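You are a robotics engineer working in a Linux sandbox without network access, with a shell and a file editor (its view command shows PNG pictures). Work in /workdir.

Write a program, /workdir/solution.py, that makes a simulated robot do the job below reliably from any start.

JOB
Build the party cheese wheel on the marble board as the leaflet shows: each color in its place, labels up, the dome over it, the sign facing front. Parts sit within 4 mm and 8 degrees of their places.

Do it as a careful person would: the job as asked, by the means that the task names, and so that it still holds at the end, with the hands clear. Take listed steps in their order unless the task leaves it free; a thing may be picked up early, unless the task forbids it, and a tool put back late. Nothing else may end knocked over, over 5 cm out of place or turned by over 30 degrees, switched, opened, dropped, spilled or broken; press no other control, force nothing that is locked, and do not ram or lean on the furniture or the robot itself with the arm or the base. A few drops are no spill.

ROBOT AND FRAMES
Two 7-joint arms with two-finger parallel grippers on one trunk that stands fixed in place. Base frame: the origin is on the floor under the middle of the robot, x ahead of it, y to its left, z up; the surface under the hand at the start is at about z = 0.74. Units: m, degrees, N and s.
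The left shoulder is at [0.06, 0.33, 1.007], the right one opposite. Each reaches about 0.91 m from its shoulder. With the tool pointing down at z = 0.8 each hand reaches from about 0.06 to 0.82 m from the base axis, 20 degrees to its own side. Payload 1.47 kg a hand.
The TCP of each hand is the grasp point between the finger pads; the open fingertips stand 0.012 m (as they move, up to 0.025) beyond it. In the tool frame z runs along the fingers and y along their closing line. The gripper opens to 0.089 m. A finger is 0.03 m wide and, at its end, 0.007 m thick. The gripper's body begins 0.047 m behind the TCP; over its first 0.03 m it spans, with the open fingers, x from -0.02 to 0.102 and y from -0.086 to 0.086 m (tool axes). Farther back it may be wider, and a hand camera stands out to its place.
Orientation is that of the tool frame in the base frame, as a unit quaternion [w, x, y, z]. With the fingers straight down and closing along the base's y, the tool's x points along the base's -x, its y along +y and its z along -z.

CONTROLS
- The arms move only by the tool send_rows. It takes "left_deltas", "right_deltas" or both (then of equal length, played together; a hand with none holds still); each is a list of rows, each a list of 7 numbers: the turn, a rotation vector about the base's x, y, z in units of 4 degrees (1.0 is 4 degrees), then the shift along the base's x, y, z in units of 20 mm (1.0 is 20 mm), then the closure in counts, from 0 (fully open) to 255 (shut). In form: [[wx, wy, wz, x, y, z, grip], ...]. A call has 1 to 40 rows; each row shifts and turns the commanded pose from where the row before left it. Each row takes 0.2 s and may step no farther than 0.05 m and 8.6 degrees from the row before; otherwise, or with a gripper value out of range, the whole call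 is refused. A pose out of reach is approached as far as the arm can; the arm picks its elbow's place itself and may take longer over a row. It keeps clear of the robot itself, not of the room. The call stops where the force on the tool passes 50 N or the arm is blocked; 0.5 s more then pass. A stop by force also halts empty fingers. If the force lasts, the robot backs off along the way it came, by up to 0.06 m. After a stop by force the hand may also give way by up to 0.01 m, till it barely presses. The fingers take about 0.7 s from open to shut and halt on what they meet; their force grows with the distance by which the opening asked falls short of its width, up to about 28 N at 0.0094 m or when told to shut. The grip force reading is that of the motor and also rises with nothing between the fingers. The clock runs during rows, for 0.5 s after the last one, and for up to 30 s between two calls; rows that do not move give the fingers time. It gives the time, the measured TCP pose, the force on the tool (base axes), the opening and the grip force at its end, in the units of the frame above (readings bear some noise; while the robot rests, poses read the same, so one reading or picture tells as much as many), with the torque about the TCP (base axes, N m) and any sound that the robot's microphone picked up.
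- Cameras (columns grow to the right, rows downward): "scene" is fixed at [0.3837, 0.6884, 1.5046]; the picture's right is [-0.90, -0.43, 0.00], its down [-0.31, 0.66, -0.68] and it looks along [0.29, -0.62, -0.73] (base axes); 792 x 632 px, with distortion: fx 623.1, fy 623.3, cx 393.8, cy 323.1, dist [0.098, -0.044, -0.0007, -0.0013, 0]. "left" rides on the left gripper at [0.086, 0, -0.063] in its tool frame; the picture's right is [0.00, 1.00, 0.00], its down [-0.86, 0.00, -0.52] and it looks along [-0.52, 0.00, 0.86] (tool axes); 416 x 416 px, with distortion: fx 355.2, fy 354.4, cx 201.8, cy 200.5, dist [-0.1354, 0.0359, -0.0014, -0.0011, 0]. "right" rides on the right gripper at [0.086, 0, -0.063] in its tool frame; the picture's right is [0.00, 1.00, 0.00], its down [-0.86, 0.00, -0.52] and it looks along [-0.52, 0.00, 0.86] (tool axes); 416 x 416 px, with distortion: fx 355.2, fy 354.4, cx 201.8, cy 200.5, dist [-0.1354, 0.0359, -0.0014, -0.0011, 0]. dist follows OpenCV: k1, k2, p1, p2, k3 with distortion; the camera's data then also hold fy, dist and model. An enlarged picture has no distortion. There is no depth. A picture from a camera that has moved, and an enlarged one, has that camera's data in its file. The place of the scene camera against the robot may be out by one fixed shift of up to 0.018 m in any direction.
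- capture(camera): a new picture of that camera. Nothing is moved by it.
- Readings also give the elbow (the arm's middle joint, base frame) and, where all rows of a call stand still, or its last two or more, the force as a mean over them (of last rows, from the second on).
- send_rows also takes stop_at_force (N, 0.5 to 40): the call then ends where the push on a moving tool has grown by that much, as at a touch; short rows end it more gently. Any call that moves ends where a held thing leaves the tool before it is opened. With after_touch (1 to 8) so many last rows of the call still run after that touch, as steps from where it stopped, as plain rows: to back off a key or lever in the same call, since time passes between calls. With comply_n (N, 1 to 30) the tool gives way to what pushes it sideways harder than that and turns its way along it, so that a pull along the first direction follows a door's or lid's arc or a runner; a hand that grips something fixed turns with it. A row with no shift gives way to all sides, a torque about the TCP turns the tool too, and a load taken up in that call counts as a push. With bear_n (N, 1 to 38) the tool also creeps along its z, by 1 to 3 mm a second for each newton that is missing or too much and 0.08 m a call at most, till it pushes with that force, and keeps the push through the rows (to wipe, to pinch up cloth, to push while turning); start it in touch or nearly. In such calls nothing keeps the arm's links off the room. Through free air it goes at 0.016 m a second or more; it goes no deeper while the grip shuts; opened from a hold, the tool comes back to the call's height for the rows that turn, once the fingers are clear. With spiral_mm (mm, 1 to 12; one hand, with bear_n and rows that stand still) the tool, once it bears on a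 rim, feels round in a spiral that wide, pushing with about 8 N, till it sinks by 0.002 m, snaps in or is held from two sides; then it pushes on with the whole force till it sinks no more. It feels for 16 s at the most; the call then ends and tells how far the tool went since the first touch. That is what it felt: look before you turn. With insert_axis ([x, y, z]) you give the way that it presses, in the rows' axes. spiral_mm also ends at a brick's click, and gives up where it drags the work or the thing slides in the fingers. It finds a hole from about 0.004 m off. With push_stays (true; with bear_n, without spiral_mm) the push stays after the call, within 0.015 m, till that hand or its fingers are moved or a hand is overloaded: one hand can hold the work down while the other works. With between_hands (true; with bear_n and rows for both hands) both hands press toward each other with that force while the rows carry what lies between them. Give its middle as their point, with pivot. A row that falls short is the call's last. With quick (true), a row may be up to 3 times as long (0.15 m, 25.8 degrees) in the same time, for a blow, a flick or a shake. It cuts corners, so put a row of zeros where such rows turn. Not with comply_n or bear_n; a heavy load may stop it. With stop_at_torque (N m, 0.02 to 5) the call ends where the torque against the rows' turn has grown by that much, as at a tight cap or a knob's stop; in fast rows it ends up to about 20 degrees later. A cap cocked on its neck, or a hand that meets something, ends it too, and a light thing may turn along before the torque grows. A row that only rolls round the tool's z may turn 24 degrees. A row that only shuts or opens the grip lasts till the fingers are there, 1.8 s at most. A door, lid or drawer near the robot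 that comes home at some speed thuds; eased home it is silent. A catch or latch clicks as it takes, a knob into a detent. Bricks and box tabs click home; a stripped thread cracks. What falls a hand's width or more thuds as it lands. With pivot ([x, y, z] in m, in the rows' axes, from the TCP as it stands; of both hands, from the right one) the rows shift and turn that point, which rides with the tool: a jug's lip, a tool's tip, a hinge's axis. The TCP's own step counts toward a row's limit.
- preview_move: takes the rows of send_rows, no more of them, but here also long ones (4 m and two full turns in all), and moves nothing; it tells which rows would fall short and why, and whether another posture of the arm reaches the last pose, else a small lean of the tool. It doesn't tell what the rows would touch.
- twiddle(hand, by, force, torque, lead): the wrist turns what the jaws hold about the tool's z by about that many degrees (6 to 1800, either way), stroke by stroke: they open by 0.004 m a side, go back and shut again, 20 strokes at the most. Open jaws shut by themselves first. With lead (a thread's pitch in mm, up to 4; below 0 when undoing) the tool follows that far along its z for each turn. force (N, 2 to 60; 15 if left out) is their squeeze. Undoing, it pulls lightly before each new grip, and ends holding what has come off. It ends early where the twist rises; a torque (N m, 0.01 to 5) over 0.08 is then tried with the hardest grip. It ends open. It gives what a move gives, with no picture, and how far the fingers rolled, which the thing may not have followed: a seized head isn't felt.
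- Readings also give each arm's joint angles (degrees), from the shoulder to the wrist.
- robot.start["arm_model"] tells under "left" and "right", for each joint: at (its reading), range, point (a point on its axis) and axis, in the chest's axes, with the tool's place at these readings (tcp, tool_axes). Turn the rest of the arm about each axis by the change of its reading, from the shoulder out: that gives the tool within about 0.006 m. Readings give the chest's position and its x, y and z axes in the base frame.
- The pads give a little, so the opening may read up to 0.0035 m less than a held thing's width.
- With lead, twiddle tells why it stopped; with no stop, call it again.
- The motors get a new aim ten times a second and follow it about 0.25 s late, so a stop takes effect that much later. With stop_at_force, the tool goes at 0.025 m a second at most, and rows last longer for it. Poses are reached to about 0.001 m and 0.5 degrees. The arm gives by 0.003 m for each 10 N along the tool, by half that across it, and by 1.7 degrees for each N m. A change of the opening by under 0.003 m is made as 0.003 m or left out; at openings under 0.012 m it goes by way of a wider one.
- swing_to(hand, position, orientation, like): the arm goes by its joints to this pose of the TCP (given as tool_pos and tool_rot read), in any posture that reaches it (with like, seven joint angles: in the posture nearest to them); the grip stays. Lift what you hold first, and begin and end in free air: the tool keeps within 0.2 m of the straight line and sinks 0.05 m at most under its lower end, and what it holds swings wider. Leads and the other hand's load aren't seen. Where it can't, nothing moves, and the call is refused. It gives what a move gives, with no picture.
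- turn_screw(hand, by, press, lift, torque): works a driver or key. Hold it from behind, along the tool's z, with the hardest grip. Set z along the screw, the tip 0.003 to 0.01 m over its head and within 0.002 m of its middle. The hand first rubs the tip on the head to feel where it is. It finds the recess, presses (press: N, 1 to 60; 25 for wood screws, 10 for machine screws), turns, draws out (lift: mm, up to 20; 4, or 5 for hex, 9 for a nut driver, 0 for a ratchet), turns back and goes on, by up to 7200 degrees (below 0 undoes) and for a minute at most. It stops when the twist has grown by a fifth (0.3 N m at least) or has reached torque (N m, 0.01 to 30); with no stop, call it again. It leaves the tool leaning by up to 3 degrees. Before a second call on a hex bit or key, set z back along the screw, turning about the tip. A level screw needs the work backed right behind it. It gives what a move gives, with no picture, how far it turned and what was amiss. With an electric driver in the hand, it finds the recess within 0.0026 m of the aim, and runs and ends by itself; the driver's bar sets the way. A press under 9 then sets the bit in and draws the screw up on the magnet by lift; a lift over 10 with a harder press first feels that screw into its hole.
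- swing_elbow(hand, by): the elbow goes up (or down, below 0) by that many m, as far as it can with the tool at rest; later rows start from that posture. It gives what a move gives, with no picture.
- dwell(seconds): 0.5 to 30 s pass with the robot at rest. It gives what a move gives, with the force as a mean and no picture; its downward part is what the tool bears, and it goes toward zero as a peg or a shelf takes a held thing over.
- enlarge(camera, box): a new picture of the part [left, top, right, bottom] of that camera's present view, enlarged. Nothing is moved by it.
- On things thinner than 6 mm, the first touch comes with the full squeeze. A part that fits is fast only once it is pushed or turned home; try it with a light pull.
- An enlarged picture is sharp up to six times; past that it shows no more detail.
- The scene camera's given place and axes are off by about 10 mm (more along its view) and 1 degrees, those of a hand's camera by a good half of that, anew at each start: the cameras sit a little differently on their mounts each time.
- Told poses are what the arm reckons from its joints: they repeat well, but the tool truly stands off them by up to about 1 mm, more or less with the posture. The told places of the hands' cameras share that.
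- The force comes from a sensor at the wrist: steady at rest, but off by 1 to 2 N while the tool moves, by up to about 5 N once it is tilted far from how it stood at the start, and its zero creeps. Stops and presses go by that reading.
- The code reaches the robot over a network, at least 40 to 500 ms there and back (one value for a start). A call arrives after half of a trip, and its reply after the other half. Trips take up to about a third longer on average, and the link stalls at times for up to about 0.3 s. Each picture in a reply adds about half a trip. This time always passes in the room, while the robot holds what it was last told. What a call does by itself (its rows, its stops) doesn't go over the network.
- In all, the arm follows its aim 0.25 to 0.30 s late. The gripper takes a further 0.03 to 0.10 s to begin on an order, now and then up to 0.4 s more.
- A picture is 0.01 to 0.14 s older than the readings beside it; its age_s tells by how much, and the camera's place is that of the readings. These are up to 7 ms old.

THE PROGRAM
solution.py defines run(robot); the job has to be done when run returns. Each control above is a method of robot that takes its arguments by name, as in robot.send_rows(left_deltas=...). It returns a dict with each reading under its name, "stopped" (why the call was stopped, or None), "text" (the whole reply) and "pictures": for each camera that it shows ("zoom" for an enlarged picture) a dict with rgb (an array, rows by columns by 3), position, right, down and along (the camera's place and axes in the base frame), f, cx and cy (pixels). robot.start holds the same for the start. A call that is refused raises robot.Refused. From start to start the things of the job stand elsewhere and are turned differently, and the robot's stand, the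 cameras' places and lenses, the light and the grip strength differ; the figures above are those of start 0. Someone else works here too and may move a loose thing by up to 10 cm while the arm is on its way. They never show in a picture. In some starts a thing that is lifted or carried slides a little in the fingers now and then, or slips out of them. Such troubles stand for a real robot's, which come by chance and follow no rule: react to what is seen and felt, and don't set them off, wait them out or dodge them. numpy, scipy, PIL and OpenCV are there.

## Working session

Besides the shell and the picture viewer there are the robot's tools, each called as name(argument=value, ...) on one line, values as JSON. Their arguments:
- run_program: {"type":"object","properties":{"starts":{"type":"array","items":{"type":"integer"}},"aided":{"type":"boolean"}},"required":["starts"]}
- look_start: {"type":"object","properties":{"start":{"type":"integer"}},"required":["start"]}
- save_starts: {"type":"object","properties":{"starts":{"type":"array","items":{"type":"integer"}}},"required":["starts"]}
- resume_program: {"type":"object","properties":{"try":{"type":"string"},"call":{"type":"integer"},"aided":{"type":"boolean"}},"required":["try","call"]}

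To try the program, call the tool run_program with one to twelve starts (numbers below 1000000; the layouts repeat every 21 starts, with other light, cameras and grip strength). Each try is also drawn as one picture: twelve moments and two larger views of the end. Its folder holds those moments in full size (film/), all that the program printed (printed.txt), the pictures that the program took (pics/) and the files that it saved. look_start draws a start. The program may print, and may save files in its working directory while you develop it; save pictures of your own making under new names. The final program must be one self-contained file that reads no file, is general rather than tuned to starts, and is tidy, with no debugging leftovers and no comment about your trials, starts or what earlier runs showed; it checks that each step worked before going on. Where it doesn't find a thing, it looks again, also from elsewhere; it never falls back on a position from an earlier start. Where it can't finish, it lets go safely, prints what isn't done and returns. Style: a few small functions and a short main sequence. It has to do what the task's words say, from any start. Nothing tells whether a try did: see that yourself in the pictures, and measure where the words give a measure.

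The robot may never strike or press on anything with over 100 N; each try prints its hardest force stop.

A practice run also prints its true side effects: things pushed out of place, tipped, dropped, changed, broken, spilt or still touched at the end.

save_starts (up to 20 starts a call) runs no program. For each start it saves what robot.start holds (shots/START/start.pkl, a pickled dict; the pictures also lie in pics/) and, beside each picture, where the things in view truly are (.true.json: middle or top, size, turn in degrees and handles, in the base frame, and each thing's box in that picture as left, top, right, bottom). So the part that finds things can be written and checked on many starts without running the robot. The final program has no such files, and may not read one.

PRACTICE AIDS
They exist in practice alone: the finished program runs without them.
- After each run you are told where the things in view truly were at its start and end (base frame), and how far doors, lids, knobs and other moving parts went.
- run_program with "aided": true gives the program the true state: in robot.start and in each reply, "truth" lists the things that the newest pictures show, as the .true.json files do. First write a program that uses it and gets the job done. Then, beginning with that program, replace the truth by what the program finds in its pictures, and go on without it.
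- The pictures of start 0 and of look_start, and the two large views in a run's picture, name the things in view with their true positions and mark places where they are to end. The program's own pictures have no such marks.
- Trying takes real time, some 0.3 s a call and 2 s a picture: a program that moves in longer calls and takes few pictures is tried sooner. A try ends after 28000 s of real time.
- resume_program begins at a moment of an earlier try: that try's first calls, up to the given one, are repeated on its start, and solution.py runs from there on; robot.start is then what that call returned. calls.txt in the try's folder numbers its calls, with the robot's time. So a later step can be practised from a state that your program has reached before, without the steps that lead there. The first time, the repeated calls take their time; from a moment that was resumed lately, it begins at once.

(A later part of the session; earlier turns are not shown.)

```bash
cd /workdir && sed -n 800,1215p solution.py
```

```text
    def look_round(self, target, radius, bearings=(0, 70, -70, 180)):
        """Slanting pictures of a place from those sides that the nearer arm can reach."""
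        arm = self.nearest_arm(target)
        return [arm.picture(target, radius) for bearing in bearings
                if self.face(arm, target, 0.28, bearing=bearing, slants=(32, 40, 24, 48))]

    def overlook(self, arm, x, y):
        """A picture from high above a place."""
        bearing = np.degrees(np.arctan2(y - SHOULDER[arm.hand][1], x - SHOULDER[arm.hand][0]))
        self.go(arm, drawn_in(arm.hand, level(x, y, TABLE + 0.44, 180 + bearing) @ DOWN @ level(yaw=90) @ inv(CAMERA)))
        return arm.picture()


# ---------------------------------------------------------------- finding things

# The cheeses in the leaflet's order: the pocket's angle from the socket, and the top's colour against the label's.
CHEESES = {"swiss": (45, (0.76, 0.58, 0.07)), "pepper": (0, (0.02, 0.02, 0.02)), "cheddar": (-45, (0.72, 0.21, 0.02)),
           "sage": (-90, (0.11, 0.25, 0.08)), "brie": (-135, (0.78, 0.78, 0.8)), "edam": (180, (0.53, 0.01, 0.02)),
           "smoked": (135, (0.21, 0.07, 0.02)), "wine": (90, (0.1, 0.02, 0.11))}
PARTS = {**dict.fromkeys(CHEESES, WEDGE), "jar": JAR, "dome": DOME, "post": POST, "sign": SIGN}
LOOKOUTS = [(0.74, 0.34), (0.44, 0.32), (0.44, 0), (0.74, 0), (0.74, -0.32), (0.44, -0.3),
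            (0.6, -0.46), (0.84, -0.45), (0.58, -0.16), (0.58, 0.17), (0.6, 0.5), (0.84, 0.47)]
CALIBRATION_VIEWS = [dict(distance=0.31, slants=(32, 40, 24), bearing=55), dict(distance=0.34, rolls=[-90]), dict(distance=0.28, rolls=[0]),
                     dict(distance=0.34, rolls=[90]), dict(distance=0.31, slants=(32, 40, 24), bearing=-55)]
JAR_LABEL = 134
LABEL = box(np.linspace(0.0075, 0.016, 7), np.linspace(-0.014, 0.014, 15), [0.044])
WRITING = box(np.linspace(0.0075, 0.016, 18), np.linspace(-0.014, 0.014, 57), [0.044])


def turned_over(shape, pose, axis):
    return pose @ frame(shape.middle, 180 * np.eye(3)[axis]) @ level(*-shape.middle)


def lying(shape, down):
    """The pose in which a shape rests on the table with this direction of its own pointing down."""
    axis = np.cross(down, -UP) if abs(down[2]) < 1 else np.array([1.0, 0, 0])
    pose = frame(turn=unit(axis) * np.degrees(np.arccos(-unit(np.array(down, float))[2])))
    return moved(pose, UP * (TABLE - apply(pose, shape.corners)[:, 2].min()))


RESTS = {shape: [lying(shape, down) for down in downs] for shape, downs in {
    WEDGE: [(0, 0, -1), (-0.383, 0.924, 0), (-0.383, -0.924, 0), (1, 0, 0), (-1, 0, 0)],
    JAR: [(0, 0, -1), (1, 0, 0)], DOME: [(0, 0, -1), (0.13, 0, -0.99)], BLOCK: [(0, 0, -1)],
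    POST: [(0, 0, -1), (1, 0, 0), (0, 0.997, -0.08)], SIGN: [(1, 0, 0), (-1, 0, 0)]}.items()}


def seats(bench, name):
    """The poses in which a part is in its place."""
    board = bench.get("board").pose
    if name in CHEESES:
        return [board @ level(yaw=CHEESES[name][0]) @ level(WEDGE_RADIUS, 0, 0.02)]
    if name == "jar":
        return [board @ level(z=0.02, yaw=180)]
    if name == "dome":
        return [board @ level(z=0.02, yaw=yaw) for yaw in range(0, 360, 15)]
    if name == "post":
        return [board @ level(SOCKET, 0, 0.024, yaw) for yaw in (0, 180)]
    post = bench.get("post").pose if in_place(bench, "post") else seats(bench, "post")[0]
    return [post @ SIGN_IN_POST @ level(yaw=0 if post[:3, 0] @ board[:3, 0] > 0 else 180)]


def in_place(bench, name):
    thing = bench.get(name)
    if not thing or name == "sign" and not in_place(bench, "post"):
        return False
    return any(distance < 0.0035 and angle < 7.6 for distance, angle in (gap(thing.pose, seat) for seat in seats(bench, name)))


def out_of_place(bench, names):
    return [name for name in names if not in_place(bench, name)]


def seated(bench):
    return [bench.get(name) for name in PARTS if in_place(bench, name)]


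def shift_board(bench, pose):
    """Give the board a new pose. The parts that sit on it go along."""
    board = bench.get("board")
    for thing in seated(bench):
        thing.pose = pose @ inv(board.pose) @ thing.pose
    board.pose, board.checked = pose, True


def sight_board(view, poses, reach):
    """The board's score and pose in the picture of a camera that may be well off its told place."""
    sight = unit(view.eye - poses[0][:3, 3])
    _, pose = search(view, BOARD, [moved(pose, depth * sight) for depth in (0, -0.012, 0.012) for pose in poses], reach, ANY_WAY)
    fits = [fit([view], BOARD, fit([view], BOARD, moved(pose, depth * sight), ANY_WAY, window), ANY_WAY, 0.002)
            for depth, window in ((0, 0.004), (0, 0.012), (-0.01, 0.012), (0.01, 0.012))]
    return best_of([view], BOARD, fits)


def find_board(bench, arm):
    for x, y in ((0.62, -0.04), (0.55, 0.1), (0.55, -0.2), (0.45, 0)):
        view = bench.overlook(arm, x, y)
        for pixel, _ in itertools.islice(blobs(view), 4):
            score, pose = sight_board(view, spun(BOARD, level(z=TABLE), view.ground(pixel[None], TABLE + 0.02)[0], 36), 0.045)
            if score > 0.65:
                return level(*pose[:2, 3], TABLE, heading(pose))
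    raise GiveUp("the board was not found")


def find_leaflet(bench, arm):
    """The leaflet stands behind the board."""
    behind = [bench.get("board").pose @ level(0.215, 0, 0, yaw) for yaw in range(-12, 13, 3)]
    for distance in (0.55, 0.62, 0.48):
        if bench.face(arm, apply(behind[4], LEAFLET.middle * [0.6, 0, 0.6]), distance, slants=range(32, 60, 8)):
            score, pose = search(arm.picture(), LEAFLET, behind, 0.06)
            if score > 0.5:
                bench.things.append(Thing("leaflet", LEAFLET, pose))
                return
    raise GiveUp("the leaflet was not found")


def calibrate(bench, arm):
    """Find how the camera sits on the hand, from views of the board from several sides; tell whether they agree."""
    board, marks, sightings = bench.get("board"), BOARD.skin[::5], []
    for how in CALIBRATION_VIEWS:
        if bench.face(arm, board.middle, **how):
            view = arm.picture(board.middle, 0.18)
            score, pose = sight_board(view, [board.pose @ level(yaw=yaw) for yaw in (0, -2, 2)], 0.036)
            if score > 0.75:
                sightings.append((view.told, apply(inv(view.pose) @ pose, marks)))

    def misfit(values):
        mount, place, slips = frame(values[:3], values[3:6]), level(*values[6:8], TABLE, values[8]), values[9:].reshape(-1, 6)
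        pairs = [(apply(inv(told @ frame(slip[:3] * 0.0004, slip[3:] * 0.05) @ mount) @ place, marks), seen)
                 for (told, seen), slip in zip(sightings, slips)]
        angles = np.array([a[:, :2] / a[:, 2:] - b[:, :2] / b[:, 2:] for a, b in pairs])
        return np.r_[angles.ravel() / 0.002, values[:3] / 0.008, values[3:6] / 0.5, values[9:]]

    if len(sightings) < 4:
        return False
    guess = np.r_[np.zeros(6), board.pose[:2, 3], heading(board.pose), np.zeros(6 * len(sightings))]
    result = least_squares(misfit, guess, x_scale="jac")
    if result.fun.std() > 0.8:
        return False
    arm.mount, board.pose = frame(result.x[:3], result.x[3:6]), level(*result.x[6:8], TABLE, result.x[8])
    return True


def get_ready(bench):
    """Find the board and the leaflet, calibrate both cameras, and make the arms agree on where the board is."""
    left, right = bench.arms
    for arm in bench.arms:
        arm.unfold()
    board, places = Thing("board", BOARD, find_board(bench, right), checked=True), {}
    bench.things.append(board)
    for arm in (right, left):
        if not calibrate(bench, arm):
            board.pose = find_board(bench, arm)
            if not calibrate(bench, arm):
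                raise GiveUp(f"the {arm.hand} camera could not be calibrated")
        places[arm] = board.pose[:3, 3]
    if norm(places[left] - places[right]) < 0.004:
        right.offset = places[left] - places[right]
    find_leaflet(bench, left)


def note_tint(view, wedge):
    """Keep the colour of a wedge's top, in linear light and against the white of its label."""
    top = box(np.linspace(-0.02, 0.003, 10), np.linspace(-1, 1, 9), [0.044])
    top[:, 1] *= 0.0157 + 0.41 * top[:, 0]
    top, label = colours(view, wedge.pose, top), colours(view, wedge.pose, LABEL)
    if len(top) > 50 and len(label) > 60 and unit(view.eye - wedge.middle) @ wedge.pose[:3, 2] > 0.4:
        wedge.tints.append((top[np.argsort(top.sum(1))[6:22]].mean(0) / label[np.argsort(-label.sum(1))[:25]].mean(0)) ** 2.2)


def name_wedges(bench):
    """Give the free names to the unchecked wedges whose colours suit them best. Shade darkens a colour, sheen adds white."""
    wedges = [thing for thing in bench.things if thing.shape is WEDGE and not thing.checked]
    names = [name for name in CHEESES if not any(thing.checked and thing.name == name for thing in bench.things)]
    shades = np.linspace(0.3, 1.2, 19)[:, None]
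    misfits = np.full((len(wedges), len(names)), 0.1)
    for misfit, wedge in zip(misfits, wedges):
        wedge.name = "wedge"
        if wedge.tints and names:
            excess = np.array(wedge.tints)[:, None, None] - shades[..., None] * [CHEESES[name][1] for name in names]
            sheen = excess.mean(3).clip(0)
            misfit[:] = (norm(excess - sheen[..., None], axis=3) + 0.12 * sheen + 0.05 * np.abs(np.log(shades))).min(1).mean(0)
    for row, column in zip(*linear_sum_assignment(misfits)):
        if misfits[row, column] < misfits[row].min() + 0.07:
            wedges[row].name = names[column]


def turn_wedge(view, wedge):
    """A wedge has the same outline either way up; its top is the side with the thin dark strokes of writing."""
    sight = unit(view.eye - wedge.middle) @ wedge.pose[:3, 2]
    poses = [wedge.pose, turned_over(WEDGE, wedge.pose, 0)][::1 if sight > 0 else -1]
    label = apply(poses[0], WRITING)
    if abs(sight) > 0.25 and view.sees(label).mean() > 0.87:
        shades = view.at(view.rgb, view.project(label)).min(1).reshape(18, 57)
        ink = cv2.morphologyEx(shades, cv2.MORPH_BLACKHAT, np.ones((1, 9))).mean() / view.rgb.mean()
        wedge.pose = poses[int(ink < 0.02 + 0.025 * abs(sight))]


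def turn_sign(view, sign):
    """Make the sign's x point away from its written side. The blank line in the writing lies above the middle."""
    sight = unit(view.eye - sign.middle) @ sign.pose[:3, 0]
    face = apply(sign.pose, box([0.0015 * np.sign(sight)], np.linspace(-0.028, 0.028, 40), np.linspace(0.017, 0.041, 13)))
    if abs(sight) > 0.2 and view.sees(face).mean() > 0.95:
        red = view.at(view.rgb, view.project(face))[:, 0].reshape(40, 13)
        ink = (red < 0.75 * np.percentile(red, 85, axis=0)).mean(0)
        if (ink.mean() > 0.05) != (sight < 0):
            sign.pose = turned_over(SIGN, sign.pose, 2)
        if ink[-3:].mean() > ink[:3].mean() + 0.1:
            sign.pose = turned_over(SIGN, sign.pose, 0)


def turn_lying_jar(view, jar):
    """The lid is lighter than the foot."""
    lid, foot = (colours(view, jar.pose, np.vstack([toward(view, jar.pose) * 0.022 + z * UP for z in zs])) for zs in
                 (np.linspace(0.055, 0.06, 10), np.linspace(0.004, 0.009, 10)))
    if len(lid) and len(foot) and np.ptp(np.median(foot, axis=0)) > np.ptp(np.median(lid, axis=0)):
        jar.pose = turned_over(JAR, jar.pose, 0)


def toward(view, pose):
    """The direction to the camera, in a thing's own x and y."""
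    return unit(apply(inv(pose), view.eye) * [1, 1, 0])


def turn_the_right_way(view, thing):
    """Choose, among the poses that give a thing the same outline, the one that its colours show."""
    if thing.shape is WEDGE:
        turn_wedge(view, thing)
        note_tint(view, thing)
    elif thing.shape is SIGN:
        turn_sign(view, thing)
    elif thing.shape is JAR and abs(thing.pose[2, 2]) < 0.5:
        turn_lying_jar(view, thing)


def turn_jar_by_its_label(views, jar):
    """Make the upright jar's x point to the middle of its label, which is lighter than its lid, if its side is in sight."""
    angles, outward = np.arange(-180, 180, 2), arc(1, 0, steps=180)[:-1]
    lid = min(np.median(colours(view, jar.pose, arc(0.012, 0.064))[:, 1]) for view in views)
    votes = np.zeros(len(angles))
    for view in views:
        middle = fit([view], JAR, jar.pose, ON_TABLE)[:3, 3]
        band = middle + 0.0222 * outward + np.linspace(0.029, 0.043, 8)[:, None, None] * UP
        facing = (unit((view.eye - band[0]) * [1, 1, 0]) * outward).sum(1)
        shade = np.percentile(view.at(view.rgb, view.project(band))[..., 1], 80, axis=0)
        votes += (facing - 0.3).clip(0) * view.sees(band[0]) * view.sees(band[-1]) * (shade / lid - 1.15).clip(-0.3, 0.3)
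    match = np.clip(JAR_LABEL / 2 - np.abs(wrap(angles[:, None] - angles)), -4, 4) @ np.tanh(votes / 0.03)
    if np.mean(votes != 0) > 0.3:
        jar.pose = level(*jar.pose[:3, 3], angles[match.argmax()])


def inspect(bench, thing, hints=()):
    """Look at a thing from several sides, to see just how it lies. The hints are further poses to try."""
    shape = thing.shape
    views = [bench.screened(view, thing) for view in bench.look_round(thing.middle, shape.radius + 0.02)]
    guesses = [thing.pose, *hints]
    if not thing.upright:
        guesses += [sight_resting(view, shape, rest, thing.middle)[1] for view in views[:2] for rest in RESTS[shape]]
    if shape is JAR:
        guesses += [turned_over(JAR, guess, 0) for guess in guesses]
    score, pose = best_of(views, shape, [fit(views, shape, guess, ON_TABLE) for guess in guesses])
    guesses += [fit(views, shape, guess, WIDE, 0.008) for guess in guesses]
    tilted_score, tilted = best_of(views, shape, [fit(views, shape, guess, ANY_WAY) for guess in guesses])
    if max(score, tilted_score) < 0.52:
        lose(bench, thing)
    thing.pose = tilted if tilted_score > score + 0.05 else pose
    for view in views:
        turn_the_right_way(view, thing)
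    if shape is JAR and thing.upright:
        turn_jar_by_its_label(views, thing)


def lacking(bench):
    names = {thing.name for thing in bench.things}
    return [name for name in PARTS if name not in names]


def is_known(bench, view, pixel):
    """Whether the pixel shows the fingers or a known thing."""
    point = view.ground(pixel[None], TABLE + 0.001)
    fingers, tool = view.screens[0]
    bodies = [(fingers.opaque, tool)] + [(thing.shape.bulk, thing.pose) for thing in bench.things]
    return any(hidden(apply(inv(pose), point), apply(inv(pose), view.eye), solids, 0.004)[0] for solids, pose in bodies)


def sight_resting(view, shape, rest, point):
    """The score and pose of a shape that rests in a given way, in line with a point."""
    middle = view.ground(view.project(point)[None], apply(rest, shape.middle)[2])[0]
    poses = spun(shape, rest, middle, 1 if shape in (JAR, DOME) and abs(rest[2, 2]) > 0.999 else 24)
    return search(view, shape, poses, min(0.012 + 0.4 * shape.radius, 0.045), on_table=True)


def identify(view, point, fallen):
    """The shape that best explains what a picture shows in line with a point: score, pose and shape."""
    ways = [(shape, rest) for shape, rests in RESTS.items() for rest in (rests if fallen else rests[:shape is not SIGN])]
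    return max(((*sight_resting(view, shape, rest, point), shape) for shape, rest in ways), key=lambda found: found[0])


def take_in(bench, views, shape, pose):
    """Add a thing that has been found, unless it is a part that is known to be elsewhere."""
    name = {WEDGE: "wedge", BLOCK: "block"}.get(shape) or next(name for name in PARTS if PARTS[name] is shape)
    if name in PARTS and bench.get(name):
        return
    thing = Thing(name, shape, pose)
    bench.forget(bench.get("block") if shape is BLOCK else None)
    bench.things.append(thing)
    for view in views:
        turn_the_right_way(view, thing)
    name_wedges(bench)


def look_in_holder(bench, name, pose):
    """Add a part if it is seen at a pose in which something would hold it."""
    shape, middle = PARTS[name], apply(pose, PARTS[name].middle)
    arm = bench.nearest_arm(middle)
    if bench.face(arm, middle, 0.25, slants=(32, 24, 40, 16, 48)):
        view = bench.screened(arm.picture(middle, shape.radius + 0.02))
        score, pose = refit(view, shape, pose, SEATED)
        if score > 0.62:
            take_in(bench, [view], shape, pose)


def scan(bench, x, y, fallen=True):
    """Look down on a place, and closer at whatever is new there: at things that stand, or also at fallen ones."""
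    arm = bench.nearest_arm((x, y))
    view = bench.overlook(arm, x, y)
    for pixel, thickness in itertools.islice(blobs(view), 80):
        if thickness > 0.008 and (np.abs(pixel - view.size / 2) < 0.45 * view.size).all() and not is_known(bench, view, pixel):
            point = view.ground(pixel[None], TABLE + 0.03)[0]
            score, pose, shape = identify(view, point, fallen)
            if score > 0.4:
                close = bench.screened(arm.picture(apply(pose, shape.middle), max(0.09, shape.radius + 0.025)))
                score, pose, shape = identify(close, apply(pose, shape.middle), fallen)
                if score > 0.6:
                    take_in(bench, [close], shape, pose)
    for thing in bench.things:
        if thing.shape is WEDGE and not thing.checked and rate(bench.screened(view, thing), WEDGE, thing.pose)[0] > 0.5:
            note_tint(view, thing)
    name_wedges(bench)
    block = bench.get("block")
    if block and not bench.get("sign") and norm(block.middle[:2] - [x, y]) < 0.25:
        look_in_holder(bench, "sign", block.pose @ SIGN_IN_BLOCK)


def survey(bench):
    """Look over the whole table, and from further places for what is still lacking."""
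    for count, (x, y) in enumerate(LOOKOUTS):
        if count < 6 or lacking(bench):
            scan(bench, x, y + bench.get("board").pose[1, 3], fallen=False)


def sight_among_things(bench, views, shape):
    """The score and pose of a shape that lies any way up: on the table or the board, or on top of the parts."""
    pixels = box(*[np.linspace(0.06, 0.94, 48)] * 2, [0])[:, :2] * views[0].size
    if shape is POST:
        pixels = pixels[views[0].at(views[0].rgb, pixels).max(1) < 0.9 * views[0].rgb.mean()]
    poses = []
    for floor in (TABLE, TABLE + 0.05):
        spots = views[0].ground(pixels, floor + 0.035)
        borne = (floor == TABLE) | (bench.distance(spots - 0.04 * UP) < shape.radius / 2)
        spots = spots[borne & (bench.distance(spots, bench.get("board")) > 0)]
        poses += sight_any_way(views, shape, spots, floor) if len(spots) else []
    poses = [pose for pose in poses if bench.distance(apply(pose, shape.middle[None]))[0] > -0.003 or shape is DOME]
    return best_of(views, shape, poses) if poses else (0, None)


def rummage(bench, shape, x, y):
    """Add a thing of this shape if it lies near a place, any way up and on whatever is there."""
    arm, point, radius = bench.nearest_arm((x, y)), np.array([x, y, TABLE + 0.035]), 0.08 + shape.radius
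    bench.overlook(arm, x, y)
    views = [bench.screened(view) for view in (arm.picture(point, radius), *bench.look_round(point, radius))]
    score, pose = sight_among_things(bench, views, shape)
    if score > 0.6 and len(views) > 2:
        take_in(bench, views, shape, pose)


def look_for(bench, name):
    """Look for a lost part, beginning where it was last seen, and make sure of it from several sides."""
    board, seat = bench.get("board"), seats(bench, name)[0]
    near = bench.last_seen.get(name, board.middle)[:2]
    places = sorted(((x, y + board.pose[1, 3]) for x, y in LOOKOUTS), key=lambda place: norm(place - near))
    looks = [(look_in_holder, name, seat)] if norm(near - seat[:2, 3]) < 0.03 else []
    looks += [(scan, *near), (rummage, PARTS[name], *near), *((scan, *place) for place in places[:6])]
    looks += [(rummage, PARTS[name], *board.middle[:2]), *((scan, *place) for place in places[6:])]
    for look, *where in looks:
        with contextlib.suppress(Trouble):
            look(bench, *where)
            if bench.get(name):
                return inspect(bench, bench.get(name))
    raise GiveUp(f"the {name} was not found")


def lose(bench, thing):
    block = bench.get("block")
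    bench.forget(thing, block if block and thing.shape is SIGN and norm(block.middle - thing.middle) < 0.05 else None)
    raise Trouble("it is no longer where it was")


def refit(view, shape, pose, slack):
    """The score and pose of a shape that is known to be near a pose. An upright sign may lean in its slot."""
    if shape is SIGN and pose[2, 2] > 0.95:
        return search(view, SIGN, [pose @ frame(turn=(0, lean, 0)) for lean in (0, -3, 3)], 0.006, IN_SLOT, axes=pose)
    middle = apply(pose, shape.middle)
    score, found = search(view, shape, [level(*middle, yaw) @ moved(pose, -middle) for yaw in (0, -12, 12)], 0.012, slack)
    round_thing = shape in (JAR, DOME) and pose[2, 2] > 0.95
    return score, found @ level(yaw=round_thing * (heading(pose) - heading(found)))


def locate(bench, arm, thing, slack=ON_TABLE, margin=-1.0):
    """Measure a thing anew if it is in the hand's sight, and return the picture. It has moved if that fits better by the margin."""
    view = bench.screened(arm.picture(thing.middle, thing.shape.radius + 0.02), thing)
    if len(view.outline(thing.shape, thing.pose)[0]) < 12:
        return view
    score, pose = refit(view, thing.shape, thing.pose, slack)
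    if score < 0.45:
        lose(bench, thing)
```

```bash
cd /workdir && sed -n 1215,1630p solution.py
```

```text
        lose(bench, thing)
    if score > rate(view, thing.shape, thing.pose)[0] + margin:
        thing.pose = pose
    return view


# ---------------------------------------------------------------- choosing a grip

SPARE = 0.012
HOVER = 0.055


def pinches(shape, headings, width, heights, axes=np.eye(4), asides=(0,), leans=range(-180, 180, 15), cost=0.0):
    """Grips on a line of contact that runs up the given axes: the tool's pose in the shape's frame, the width and a cost."""
    tip, hand = fingertip(width), Gripper.at(width + SPARE).shape
    contact = apply(axes, box([0], [0], np.linspace(*heights, 40)))
    anchors = np.linspace(heights[0] + 0.004, heights[1] - 0.004, round(np.ptp(heights) / 0.008) + 1)
    for lean, z, aside in itertools.product(leans, anchors, asides):
        tilted = DOWN @ frame(turn=(0, lean, 0)) @ level(aside, 0, 0.006 - tip)
        poses = [axes @ level(0, 0, z, yaw) @ tilted for yaw in headings]
        x, _, along = apply(inv(poses[0]), contact).T
        covered = np.ptp(heights) * ((np.abs(x) < 0.0135) & (along < tip - 0.001) & (along > tip - 0.035)).mean()
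        if covered > 0.007 and hand.distance(poses[0], shape.skin).min() > 0.003:
            yield from ((pose, width, cost + 0.6 * max(0.02 / covered - 1, 0) + 0.2 * (aside / 0.009) ** 2) for pose in poses)


@functools.cache
def grips_for(shape):
    """The grips on a shape. Those off its middle keep the fingertips off the table when it lies on its side."""
    asides, slants = (0, -0.0045, 0.0045, -0.009, 0.009), [lean for lean in range(-150, 151, 15) if abs(lean) >= 30]
    if shape is WEDGE:
        grips = [*pinches(WEDGE, (90, -90), 0.052, (0.002, 0.042), asides=asides),
                 *pinches(WEDGE, (0, 180), 0.044, (-0.008, 0.016), frame((0, 0, 0.022), (0, 90, 0)) @ level(yaw=90), cost=1.0)]
        for side in (1, -1):
            grips += pinches(WEDGE, (22.5 * side, 180 + 22.5 * side), 0.053, (0.002, 0.042), level(0.0105, -0.0043 * side),
                             leans=range(-45, 46, 15), cost=1.5)
            grips += pinches(WEDGE, (90, -90), 0.052, (0.01, 0.034), level(y=0.004 * side), asides[-2:], slants, cost=3.0)
    elif shape is JAR:
        grips = pinches(JAR, range(0, 360, 15), 0.044, (0.002, 0.0625))
    elif shape is DOME:
        grips = pinches(DOME, range(0, 360, 15), 0.03, (0.092, 0.107), leans=range(-30, 46, 15))
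    elif shape is POST:
        grips = [*pinches(POST, (0, 180), 0.032, (0.1, 0.1155)), *pinches(POST, (90, -90), 0.012, (0.085, 0.1155), cost=1.0)]
        for side in (1, -1):
            grips += pinches(POST, (0, 180), 0.032, (0.1, 0.1155), level(0.002 * side), asides, slants, cost=2.0)
            grips += pinches(POST, (0, 180), 0.016, (0.002, 0.09), level(0.002 * side), asides[:3], slants[2:7] + slants[-7:-2], cost=6.0)
    else:
        grips = [*pinches(SIGN, (0, 180), 0.07, (0, 0.058)), *pinches(SIGN, (90, -90), 0.003, (0, 0.058), cost=2.0)]
        for side in (1, -1):
            grips += pinches(SIGN, (0, 180), 0.07, (0.014, 0.044), level(0.006 * side), (0, -0.009, 0.009),
                             [lean for lean in slants if abs(lean) != 90], cost=3.0)
    return tuple(np.array(column) for column in zip(*grips))


def reach_costs(bench, shape, pose):
    """What each grip on a shape at this pose costs each arm, heeding the table but no other thing."""
    grips, widths, costs = grips_for(shape)
    tools = pose @ grips
    lowest = tools[:, 2, 3].copy()
    for width in np.unique(widths):
        lowest[widths == width] += (tools[widths == width, 2, :3] @ Gripper.at(width).shape.corners.T).min(1)
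    lean = np.degrees(np.arcsin(tools[:, 2, 0].clip(-1, 1)))
    costs = np.where((lowest > TABLE + 0.0005) & (lean > -50), costs / 2 + ((lean - 15) / 40) ** 2, np.inf)
    for mishap in bench.mishaps:
        costs += 3 * (norm(tools[:, :3, 3] - mishap[:3, 3], axis=1) < 0.015) * (np.einsum("nij,ij->n", tools[:, :3, :3], mishap[:3, :3]) > 2.95)
    return np.concatenate([costs + np.maximum(strain(arm.hand, tools), strain(arm.hand, backed_off(tools, HOVER)))
                           for arm in bench.arms])


def hand_room(bench, thing, tool, width):
    """The least room round the hand as it grips or lets go of a thing at a tool pose, and as it comes or leaves."""
    room = np.inf
    for height, opening in ((0, width), (0, width + SPARE), (0.02, width + SPARE), (HOVER, width + SPARE)):
        if room > 0.0006:
            room = min(room, bench.clearance(backed_off(tool, height), opening, thing))
    return room


def early_release(bench, thing, tool, width):
    """How far above a tool pose the fingers have to stop, so as not to touch the neighbours."""
    if hand_room(bench, thing, moved(tool, 0.007 * UP), width) <= 0.0006:
        return np.inf
    return next(height for height in np.linspace(0, 0.007, 8) if hand_room(bench, thing, moved(tool, height * UP), width) > 0.0006)


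def crowding(bench, thing, tool, width, seating=False):
    """The cost of other things being near to the hand at a tool pose. A wedge may be left to slide the last bit into its pocket."""
    room = hand_room(bench, thing, tool, width)
    if room > 0.0006:
        return max(0.0, 1 - room / 0.008) ** 2
    return 1 + (early_release(bench, thing, tool, width) / 0.004) ** 2 if seating and thing.shape is WEDGE else np.inf


def free_spots(bench, thing):
    """Places on the table with room to put a thing down: near to it, between the arms and before each."""
    spots = box(np.arange(0.4, 0.75, 0.02), np.arange(-0.4, 0.41, 0.02), [TABLE + 0.02])
    room = np.minimum(bench.distance(spots, thing), bench.distance(spots - 0.015 * UP, thing))
    worth = np.minimum(room - thing.shape.radius, 0.04) * 6
    return [spots[np.argmax(worth - norm(spots[:, :2] - near, axis=1))] for near in (thing.middle[:2], (0.45, 0), (0.5, 0.22), (0.5, -0.22))]


def stopovers(bench, thing, rests):
    return [pose for spot in free_spots(bench, thing) for rest in rests for pose in spun(thing.shape, rest, spot, 12)]


def cheapest(costs, goals):
    """The cheapest chain of moves from pose 0 to one of the goals, as (from, to, column), and its cost."""
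    ahead = np.where(np.isin(np.arange(len(costs)), goals), 0.0, np.inf)
    moves = {}
    for _ in range(3 if len(costs) > len(goals) + 1 else 1):
        arrivals = costs + ahead[:, None]
        totals = costs + arrivals.min(0) + 4
        for start in np.flatnonzero(totals.min(1) < ahead):
            column = totals[start].argmin()
            ahead[start], moves[start] = totals[start, column], (start, arrivals[:, column].argmin(), column)
    chain = [moves[0]] if 0 in moves else []
    while chain and chain[-1][1] in moves:
        chain.append(moves[chain[-1][1]])
    return chain, ahead[0]


def plan(bench, thing, goals):
    """The first move toward one of the goals, by way of the table if need be: arm, grip, width and where to."""
    grips, widths, _ = grips_for(thing.shape)
    stops = stopovers(bench, thing, RESTS[thing.shape][:1 if thing.upright else 4])
    for poses, limit in (([thing.pose, *goals], 10), ([thing.pose, *goals, *stops], np.inf)):
        costs, checked = np.array([reach_costs(bench, thing.shape, pose) for pose in poses]), set()
        while True:
            chain, total = cheapest(costs, range(1, len(goals) + 1))
            if not total < limit:
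                break
            unchecked = {(at, column % len(grips)) for *ends, column in chain for at in ends} - checked
            if not unchecked:
                arm, index = divmod(chain[0][2], len(grips))
                return bench.arms[arm], grips[index], widths[index], poses[chain[0][1]]
            for at, index in unchecked:
                costs[at, index::len(grips)] += crowding(bench, thing, poses[at] @ grips[index], widths[index], 0 < at <= len(goals))
            checked |= unchecked
    raise NoGrip("no grip takes it there")


# ---------------------------------------------------------------- handling

# How far below a part's width the fingers are told to close.
SQUEEZE = 0.014
# How deep each part goes into its seat, and where to feel for the seat when the part stands on its rim.
SINK = {WEDGE: 0.012, JAR: 0.008, DOME: 0.012, POST: 0.022, SIGN: 0.012}
NUDGES = 0.0007 * np.array([(0, 0, 0), (0, 0, 0), (1, 0, 0), (-1, 0, 0), (0, 1, 0), (0, -1, 0)])


def check_identity(bench, view, thing):
    """Make sure, from near by, that a thing is what it was taken for and lies the way round that it seemed to."""
    name, pose = thing.name, thing.pose
    turn_the_right_way(view, thing)
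    name_wedges(bench)
    if thing.name != name or gap(thing.pose, pose)[1] > 90:
        raise Trouble("it looks different from near by")
    thing.checked = True


def close_on(bench, arm, thing, grip, width):
    """Bring the open fingers round a thing, look again, and grip it."""
    arm.feel_to(thing.pose @ grip)
    if gap(arm.pose, thing.pose @ grip)[0] > 0.003:
        raise Trouble("the fingers met something")
    locate(bench, arm, thing)
    tool = moved(thing.pose @ grip, UP * max(0, (arm.pose - thing.pose @ grip)[2, 3]))
    if gap(arm.pose, tool)[0] > 0.005:
        raise Trouble("it is not between the fingers")
    arm.aim(tool, apply(inv(grip), thing.shape.middle))
    arm.set_opening(width - SQUEEZE)
    if not -0.004 < arm.opening - width < 0.003:
        raise Trouble("the grip did not take")
    arm.load, arm.grip, arm.width, arm.source = thing, inv(thing.pose) @ tool, arm.opening, thing.pose


def pick(bench, arm, thing, grip, width):
    """Look at a thing from above it, grip and lift it, and see how it hangs."""
    arm.set_opening(width + SPARE)
    bench.go(arm, backed_off(thing.pose @ grip, HOVER))
    check_identity(bench, locate(bench, arm, thing), thing)
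    above = backed_off(thing.pose @ grip, HOVER)
    try:
        arm.shift_to(above)
        close_on(bench, arm, thing, grip, width)
    except Trouble:
        bench.mishaps.append(thing.pose @ grip)
        arm.set_opening(width + SPARE)
        arm.shift_to(above)
        bench.forget(thing)
        raise
    arm.rise(0.03)
    measure_load(bench, arm)


def measure_load(bench, arm):
    """Measure how the load sits in the fingers, and return the picture. The larger a slide, the clearer it has to show."""
    thing, tool = arm.load, arm.pose
    expected, pads = tool @ inv(arm.grip), tool @ level(z=0.015)
    view = bench.screened(arm.picture(apply(expected, thing.shape.middle * 0.5), 0.035 + thing.shape.radius), thing)
    fit_view, step = (reddened(view), 4) if thing.shape is SIGN else (view, 8)
    # A jar that was taken upright hangs straight, and its lid hides too much of it for a tilt to be measured.
    angles, slack = ([0], HANGING) if thing.shape is JAR and arm.source[2, 2] > 0.95 else (range(-24, 25, step), IN_HAND)
    slides = [moved(pads @ frame(turn=(0, angle, 0)) @ inv(pads) @ expected, -drop * UP) for angle in angles for drop in (0, 0.005, 0.01)]
    fits = [fit([fit_view], thing.shape, pose, slack, 0.003, tool) for pose in slides]
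    choices = [expected, *fits]
    sizes = np.array([len(view.outline(thing.shape, pose)[0]) + 1 for pose in choices])
    scores = np.array([rate(view, thing.shape, pose)[0] for pose in choices]) * np.minimum(sizes / sizes[0], 1)
    doubts = np.array([0] + [0.01 + 10 * distance + 0.003 * angle for distance, angle in (gap(expected, pose) for pose in fits)])
    best = np.argmax(scores - doubts)
    if scores[best] < 0.4 or not arm.holds:
        raise Trouble("it is not seen in the fingers")
    thing.pose, arm.grip = choices[best], inv(choices[best]) @ tool
    return view


def measure_base(bench, view, base):
    slack = (0.003, 0.003, 0.0002, 1, 1, 2) if base.shape is POST else (0.003, 0.003, 0.0002, 0.01, 0.01, 1)
    score, pose = search(bench.screened(view, base), base.shape, [base.pose], 0.004, slack)
    if score < 0.35:
        base.checked = False
        bench.forget(base if base.shape is POST else None)
        raise Trouble(f"the {base.name} is not where it was")
    if base.shape is POST:
        base.pose = pose
    else:
        shift_board(bench, level(*pose[:2, 3], TABLE, heading(pose)))


def support(bench, thing, pose):
    """What a thing at this pose stands in, if not on the table."""
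    under = pose[None, :3, 3] - 0.005 * UP
    return next((other for other in bench.things if other is not thing and other.shape.distance(other.pose, under)[0] < 0), None)


def clear_above(bench, arm, goal):
    """The lowest tool pose that holds the load clear above a goal."""
    poses = [moved(goal @ arm.grip, height * UP) for height in np.arange(0.02, 0.2, 0.005)]
    return next((pose for pose in poses if bench.is_clear(arm, pose)), poses[-1])


def lower_into(arm, goal, sink, early):
    """Lower the load till it touches, or to where it has to be let go early; tell whether it is in."""
    def height():
        return (arm.pose @ inv(arm.grip) - goal)[2, 3]

    foot = inv(arm.grip)[:3, 3]
    arm.aim(moved(goal @ arm.grip, height() * UP), foot)
    if arm.lower(height() - sink - 0.004):
        arm.aim(moved(goal @ arm.grip, (sink + 0.004) * UP), foot)
        arm.lower(height() - (early or -0.004))
    if not arm.holds:
        raise Trouble("it slipped from the fingers")
    return height() < (0.0035 if sink and arm.load.shape is SIGN else max(0.006, early + 0.0015))


def let_go(arm, pose):
    thing, arm.load, arm.grip = arm.load, None, None
    thing.pose = pose
    arm.set_opening(arm.width + SPARE)
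    arm.shift_to(backed_off(arm.pose, HOVER))


def put(bench, arm, goal):
    """Carry the load over its goal, look, and set it down; try again while it stands on a rim."""
    thing = arm.load
    base = support(bench, thing, goal)
    pocket = bool(base) and thing.shape is WEDGE
    # The dark post is seen better beside its dark socket than over it.
    aside = goal[:3, 1] * np.sign(goal[1, 1]) * (0.036 if arm.hand == "left" else -0.036) * (bool(base) and thing.shape is POST)
    for nudge in NUDGES:
        bench.go(arm, moved(clear_above(bench, arm, goal), aside))
        view = measure_load(bench, arm)
        if base:
            offset = inv(base.pose) @ goal
            measure_base(bench, view, base)
            goal = base.pose @ offset
        early = min(early_release(bench, thing, goal @ arm.grip, arm.width), 0.007) * pocket
        if hand_room(bench, thing, moved(goal @ arm.grip, early * UP), arm.width) < -0.0012 or strain(arm.hand, goal @ arm.grip) == np.inf:
            raise Trouble("it has slid too far in the fingers")
        if lower_into(arm, moved(goal, goal[:3, :3] @ nudge), SINK[thing.shape] * bool(base), early):
            let_go(arm, goal)
            locate(bench, arm, thing, SEATED if pocket else ON_TABLE)
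            return
        arm.rise(0.015)
    bench.mishaps.append(goal @ arm.grip)
    raise Trouble("it does not go in")


def set_down(bench, arm):
    """Lower what is still held till it touches, let go, and forget where the load is."""
    thing = arm.load
    arm.rest(3)
    if arm.holds:
        arm.lower((arm.pose - arm.source @ arm.grip)[2, 3] + 0.01)
    let_go(arm, arm.pose @ inv(arm.grip))
    bench.forget(thing)


def free_hands(bench):
    """After trouble: take what is still held back to where it stood, if the way allows, and set it down."""
    for arm in bench.arms:
        if arm.load:
            arm.rest(3)
            with contextlib.suppress(Trouble):
                if arm.holds:
                    bench.go(arm, clear_above(bench, arm, arm.source))
            set_down(bench, arm)


def carry(bench, thing, goals):
    arm, grip, width, goal = plan(bench, thing, goals)
    pick(bench, arm, thing, grip, width)
    put(bench, arm, goal)


def make_room(bench, thing):
    """Take the nearest loose part away from a thing that cannot be gripped."""
    skin, fixed = apply(thing.pose, thing.shape.skin), [thing, *seated(bench)]
    loose = {other: other.shape.distance(other.pose, skin).min() for other in bench.things
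             if other.name in PARTS and other.shape is not SIGN and other not in fixed}
    if min(loose.values(), default=1) > 0.07:
        bench.forget(thing)
        raise Trouble("there is no room to grip it")
    other = min(loose, key=loose.get)
    spots = stopovers(bench, other, RESTS[other.shape][:1])
    carry(bench, other, [pose for pose in spots if other.shape.distance(pose, skin).min() > 0.075])


def next_places(bench, thing):
    """Where a part may go next. A wedge on its rind and a sign on its face are first set on an edge, to tip
    over from there; whatever else has fallen and has a label to be checked is first stood up on the table."""
    if thing.shape is WEDGE and thing.pose[2, 0] < -0.9:
        return stopovers(bench, thing, [lying(WEDGE, (0.26, side, 0)) for side in (0.966, -0.966)])
    if thing.shape is SIGN and thing.pose[2, 0] > 0.8:
        return stopovers(bench, thing, [lying(SIGN, (0.17, 0, end)) for end in (0.985, -0.985)])
    if thing.upright or thing.shape in (POST, SIGN):
        return seats(bench, thing.name)
    return stopovers(bench, thing, RESTS[thing.shape][:1])


def move_on(bench, thing):
    """Make one move toward a part's place, unless a closer look finds it there already."""
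    near_seats = [seat for seat in seats(bench, thing.name) if np.all(np.less(gap(thing.pose, seat), (0.02, 30)))]
    if thing.shape is JAR or not thing.upright or near_seats:
        inspect(bench, thing, near_seats)
    if thing.name not in PARTS or in_place(bench, thing.name):
        return
    try:
        carry(bench, thing, next_places(bench, thing))
    except NoGrip:
        make_room(bench, thing)
    if thing.shape is SIGN and in_place(bench, "sign"):
        inspect(bench, thing)


# ---------------------------------------------------------------- the job

def review(bench, names):
    """Look at these parts again, and forget any that is no longer seen where it was put."""
    board, arm = bench.get("board"), bench.nearest_arm(bench.get("board").middle)
    if bench.face(arm, board.middle + 0.04 * UP, 0.3, slants=range(8, 60, 8)):
        for thing in filter(None, map(bench.get, names)):
            with contextlib.suppress(Trouble):
                locate(bench, arm, thing, margin=0.15)


def advance(bench, name):
    """Take a part one step toward its place, looking for it first if it is lost."""
    free_hands(bench)
    if not bench.get("board").checked:
        shift_board(bench, find_board(bench, bench.arms[1]))
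    if not bench.get(name):
        look_for(bench, name)
    elif not in_place(bench, name):
        move_on(bench, bench.get(name))


def build(bench, names):
    """Place these parts in their order, starting over after any trouble, till a last look finds them all in place."""
    steps = collections.Counter()
    while undone := out_of_place(bench, names):
        name = undone[0]
        steps[name] += 1
        if steps[name] > 20:
            raise GiveUp(f"the {name} could not be placed")
        try:
            advance(bench, name)
            if not out_of_place(bench, names):
                review(bench, names)
        except Trouble as trouble:
            print(f"{name}: {trouble}")


def step_back(bench):
    """Set down what is still held, and draw both hands back from the work."""
    free_hands(bench)
    for arm in bench.arms:
        with contextlib.suppress(Trouble):
            bench.travel(arm, moved(arm.home, (-0.15, 0, 0)))


def run(robot):
    bench = Bench(robot)
    try:
        get_ready(bench)
        survey(bench)
        build(bench, [*CHEESES, "jar"])
        build(bench, ["dome", "post", "sign"])
    except (Trouble, GiveUp, robot.Refused) as trouble:
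        print(f"Stopped: {trouble}.")
    step_back(bench)
    undone = out_of_place(bench, PARTS)
    print("Not in place: " + ", ".join(undone) if undone else "The party wheel is built.")
```

```bash
cd /workdir && ls runs | tail -30 && cat dev/t_pics.py && cat dev/t_stop.py && cat dev/build.sh && ls dev
```

```text
032_start31075
032_start31076
032_start31077
032_start31078
032_start31079
032_start31080
032_start31081
033_start31078
034_start31082
034_start31083
034_start31084
034_start31085
034_start31086
034_start31087
034_start31088
034_start31089
034_start31090
034_start31091
034_start31092
034_start31099
035_start31093
035_start31094
035_start31095
035_start31096
035_start31097
035_start31098
035_start31100
035_start31101
035_start31102
035_start31120
import sys,glob,cv2,numpy as np
ims=[]
for a in sys.argv[1:]:
    r,rng=a.split(':'); lo,hi=map(int,rng.split('-'))
    for f in sorted(glob.glob('/workdir/runs/'+r+'/pics/*_zoom.png')):
        n=int(f.split('/')[-1].split('_')[0])
        if lo<=n<=hi:
            im=cv2.resize(cv2.imread(f),(260,260),interpolation=cv2.INTER_AREA); cv2.putText(im,r[-5:]+' '+str(n),(4,16),0,.5,(0,255,255),1); ims.append(im)
ims+=[0*ims[0]]*(-len(ims)%6)
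cv2.imwrite('m1.png',np.vstack([np.hstack(ims[k:k+6]) for k in range(0,len(ims),6)]))
import sys,glob,cv2,json,numpy as np
# a trouble with a load is followed by a picture from high above the table (scan) after the survey
ims=[]
for s in sys.argv[1:]:
    fs=sorted(glob.glob(f'/workdir/runs/{s}/pics/*_zoom.png'))
    js=[json.load(open(f[:-3]+'json')) for f in fs]
    top=[abs(j['along'][2])>0.995 and j['position'][2]>1.1 for j in js]
    first=next(i for i,j in enumerate(js) if i>20 and j['position'][2]<0.97)
    last=-9
    for i in range(first,len(fs)):
        if top[i]:
            if i-last>8:
                for k in (i-1,i+1):
                    im=cv2.resize(cv2.imread(fs[k]),(230,230),interpolation=cv2.INTER_AREA); cv2.putText(im,s[-5:]+' '+fs[k].split('/')[-1][:3],(4,16),0,.5,(0,255,255),1); ims.append(im)
            last=i
ims+=[0*ims[0]]*(-len(ims)%6)
cv2.imwrite('m1.png',np.vstack([np.hstack(ims[k:k+6]) for k in range(0,len(ims),6)]))
print(len(ims))
#!/bin/bash
# usage: build.sh [extra files]; "final" builds without harness
cd /workdir
if [ "$1" = final ]; then cat src/[0-9]*.py | grep -v '^ *note(' > solution.py; else cat src/[0-9]*.py dev/notes.py "$@" dev/harness.py > solution.py; fi
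cat src/[0-9]*.py dev/notes.py > dev/sol.py
python3 -c "import ast;ast.parse(open('solution.py').read())"
ba.py
ba2.py
ba_mounts.pkl
ba_mounts2.pkl
ba_runs.txt
base.py
build.sh
cal1.py
cal2.py
cal3.npy
cal3b.npy
collect.py
dims.py
e1.py
e2.py
e3.py
e4.py
e_a.py
e_b.py
e_c.py
e_d.py
e_e.py
e_f.py
ed.py
final_027.py
final_030.py
final_034.py
geo.py
harness.py
inj1.py
inj2.py
inj3.py
inj4.py
inject.py
labs.pkl
logs.py
m1.png
m2.png
m3.png
mont.py
notes.py
o1.py
o2.py
o3.py
o4.py
o5.py
o6.py
o7.py
o8.py
o9.py
ortho0.py
par.sh
sign_cases.pkl
sol.py
sol_old.py
src_013
src_015
src_017
src_023
src_024
src_025
src_030
t_arms.py
t_cal.py
t_cal2.py
t_check.py
t_dome.py
t_end.py
t_fall.py
t_fin.py
t_fin2.py
t_fk.py
t_hand.py
t_hand2.py
t_hand3.py
t_ident.py
t_jar.py
t_jar2.py
t_jarflip.py
t_jpics.py
t_jyaw.py
t_jyaw2.py
t_lab.py
t_lab2.py
t_last.py
t_leaf.py
t_margin.py
t_margin2.py
t_pics.py
t_plan.py
t_pockets.py
t_post.py
t_q.py
t_rind.py
t_rum.py
t_rum2.py
t_rum3.py
t_show.py
t_sign.py
t_sign10.py
t_sign2.py
t_sign3.py
t_sign4.py
t_sign5.py
t_sign6.py
t_sign7.py
t_sign8.py
t_sign9.py
t_sim.py
t_st.py
t_stop.py
t_survey.py
t_tint.py
t_tint2.py
t_tint3.py
t_tint4.py
t_tmp.py
tints.pkl
v1.py
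v2.py
```

```bash
cd /workdir && cat runs/035_start31094/printed.txt; ls runs/035_start31094; ls runs/035_start31094/pics | grep -c png; cat runs/035_start31102/printed.txt
```

```text
smoked: the arm was stopped on its way
smoked: it is no longer where it was
smoked: it is no longer where it was
smoked: it looks different from near by
smoked: it looks different from near by
smoked: it looks different from near by
smoked: it looks different from near by
smoked: it looks different from near by
smoked: it looks different from near by
The party wheel is built.
calls.txt
film
film.png
pics
printed.txt
solution.py
208
dome: it is no longer where it was
sign: the post is not where it was
sign: the arm was stopped on its way
The party wheel is built.
```

```bash
cd /workdir/dev && ls ../runs/035_start31094/pics | grep zoom.png | tr '\n' ' ' | sed 's/_zoom.png//g'; echo; python3 t_stop.py 035_start31094
```

```text
010 014 017 022 027 031 040 043 048 053 057 061 065 066 067 068 069 074 075 077 084 085 086 091 092 093 097 098 099 100 101 105 110 117 121 127 133 141 148 152 156 163 171 181 185 189 196 203 214 218 224 230 237 244 247 251 259 267 273 276 280 285 297 306 309 314 318 325 334 337 344 350 360 370 373 380 389 390 394 398 401 404 409 412 416 419 430 438 439 443 446 449 452 456 461 464 467 472 475 482 488 499 503 504 508 512 516 519 523 528 532 535 541 549 553 557 560 566 570 574 578 581 587 594 599 603 606 612 616 619 623 627 633 640 644 648 651 658 662 665 669 672 677 680 686 690 700 704 707 711 714 720 724 728 733 742 748 751 755 759 767 777 780 784 788 797 801 804 809 812 816 819 824 830 841 844 845 846 847 848 849 850 851 852 861 864 870 876 884 891 894 900 904 912 917 920 924 930 939 943 947 951 954 955 956 
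6
```

View /workdir/runs/035_start31094/film.png

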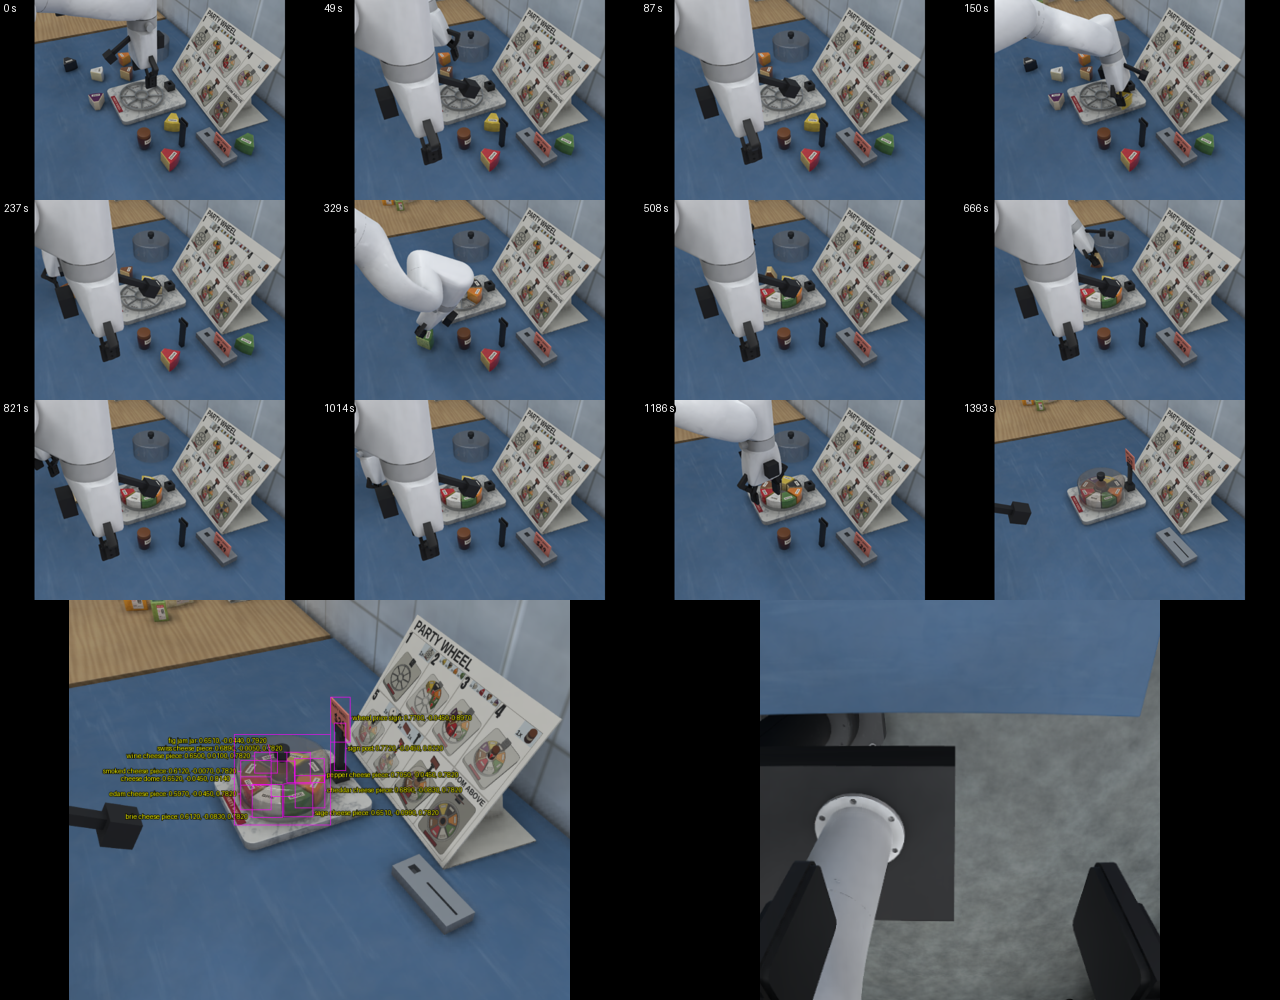

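```bash
cd /workdir/dev && python3 t_pics.py 035_start31094:370-560 && cp m1.png m2.png && python3 t_pics.py 035_start31094:561-790
```

```text
(no output)
```

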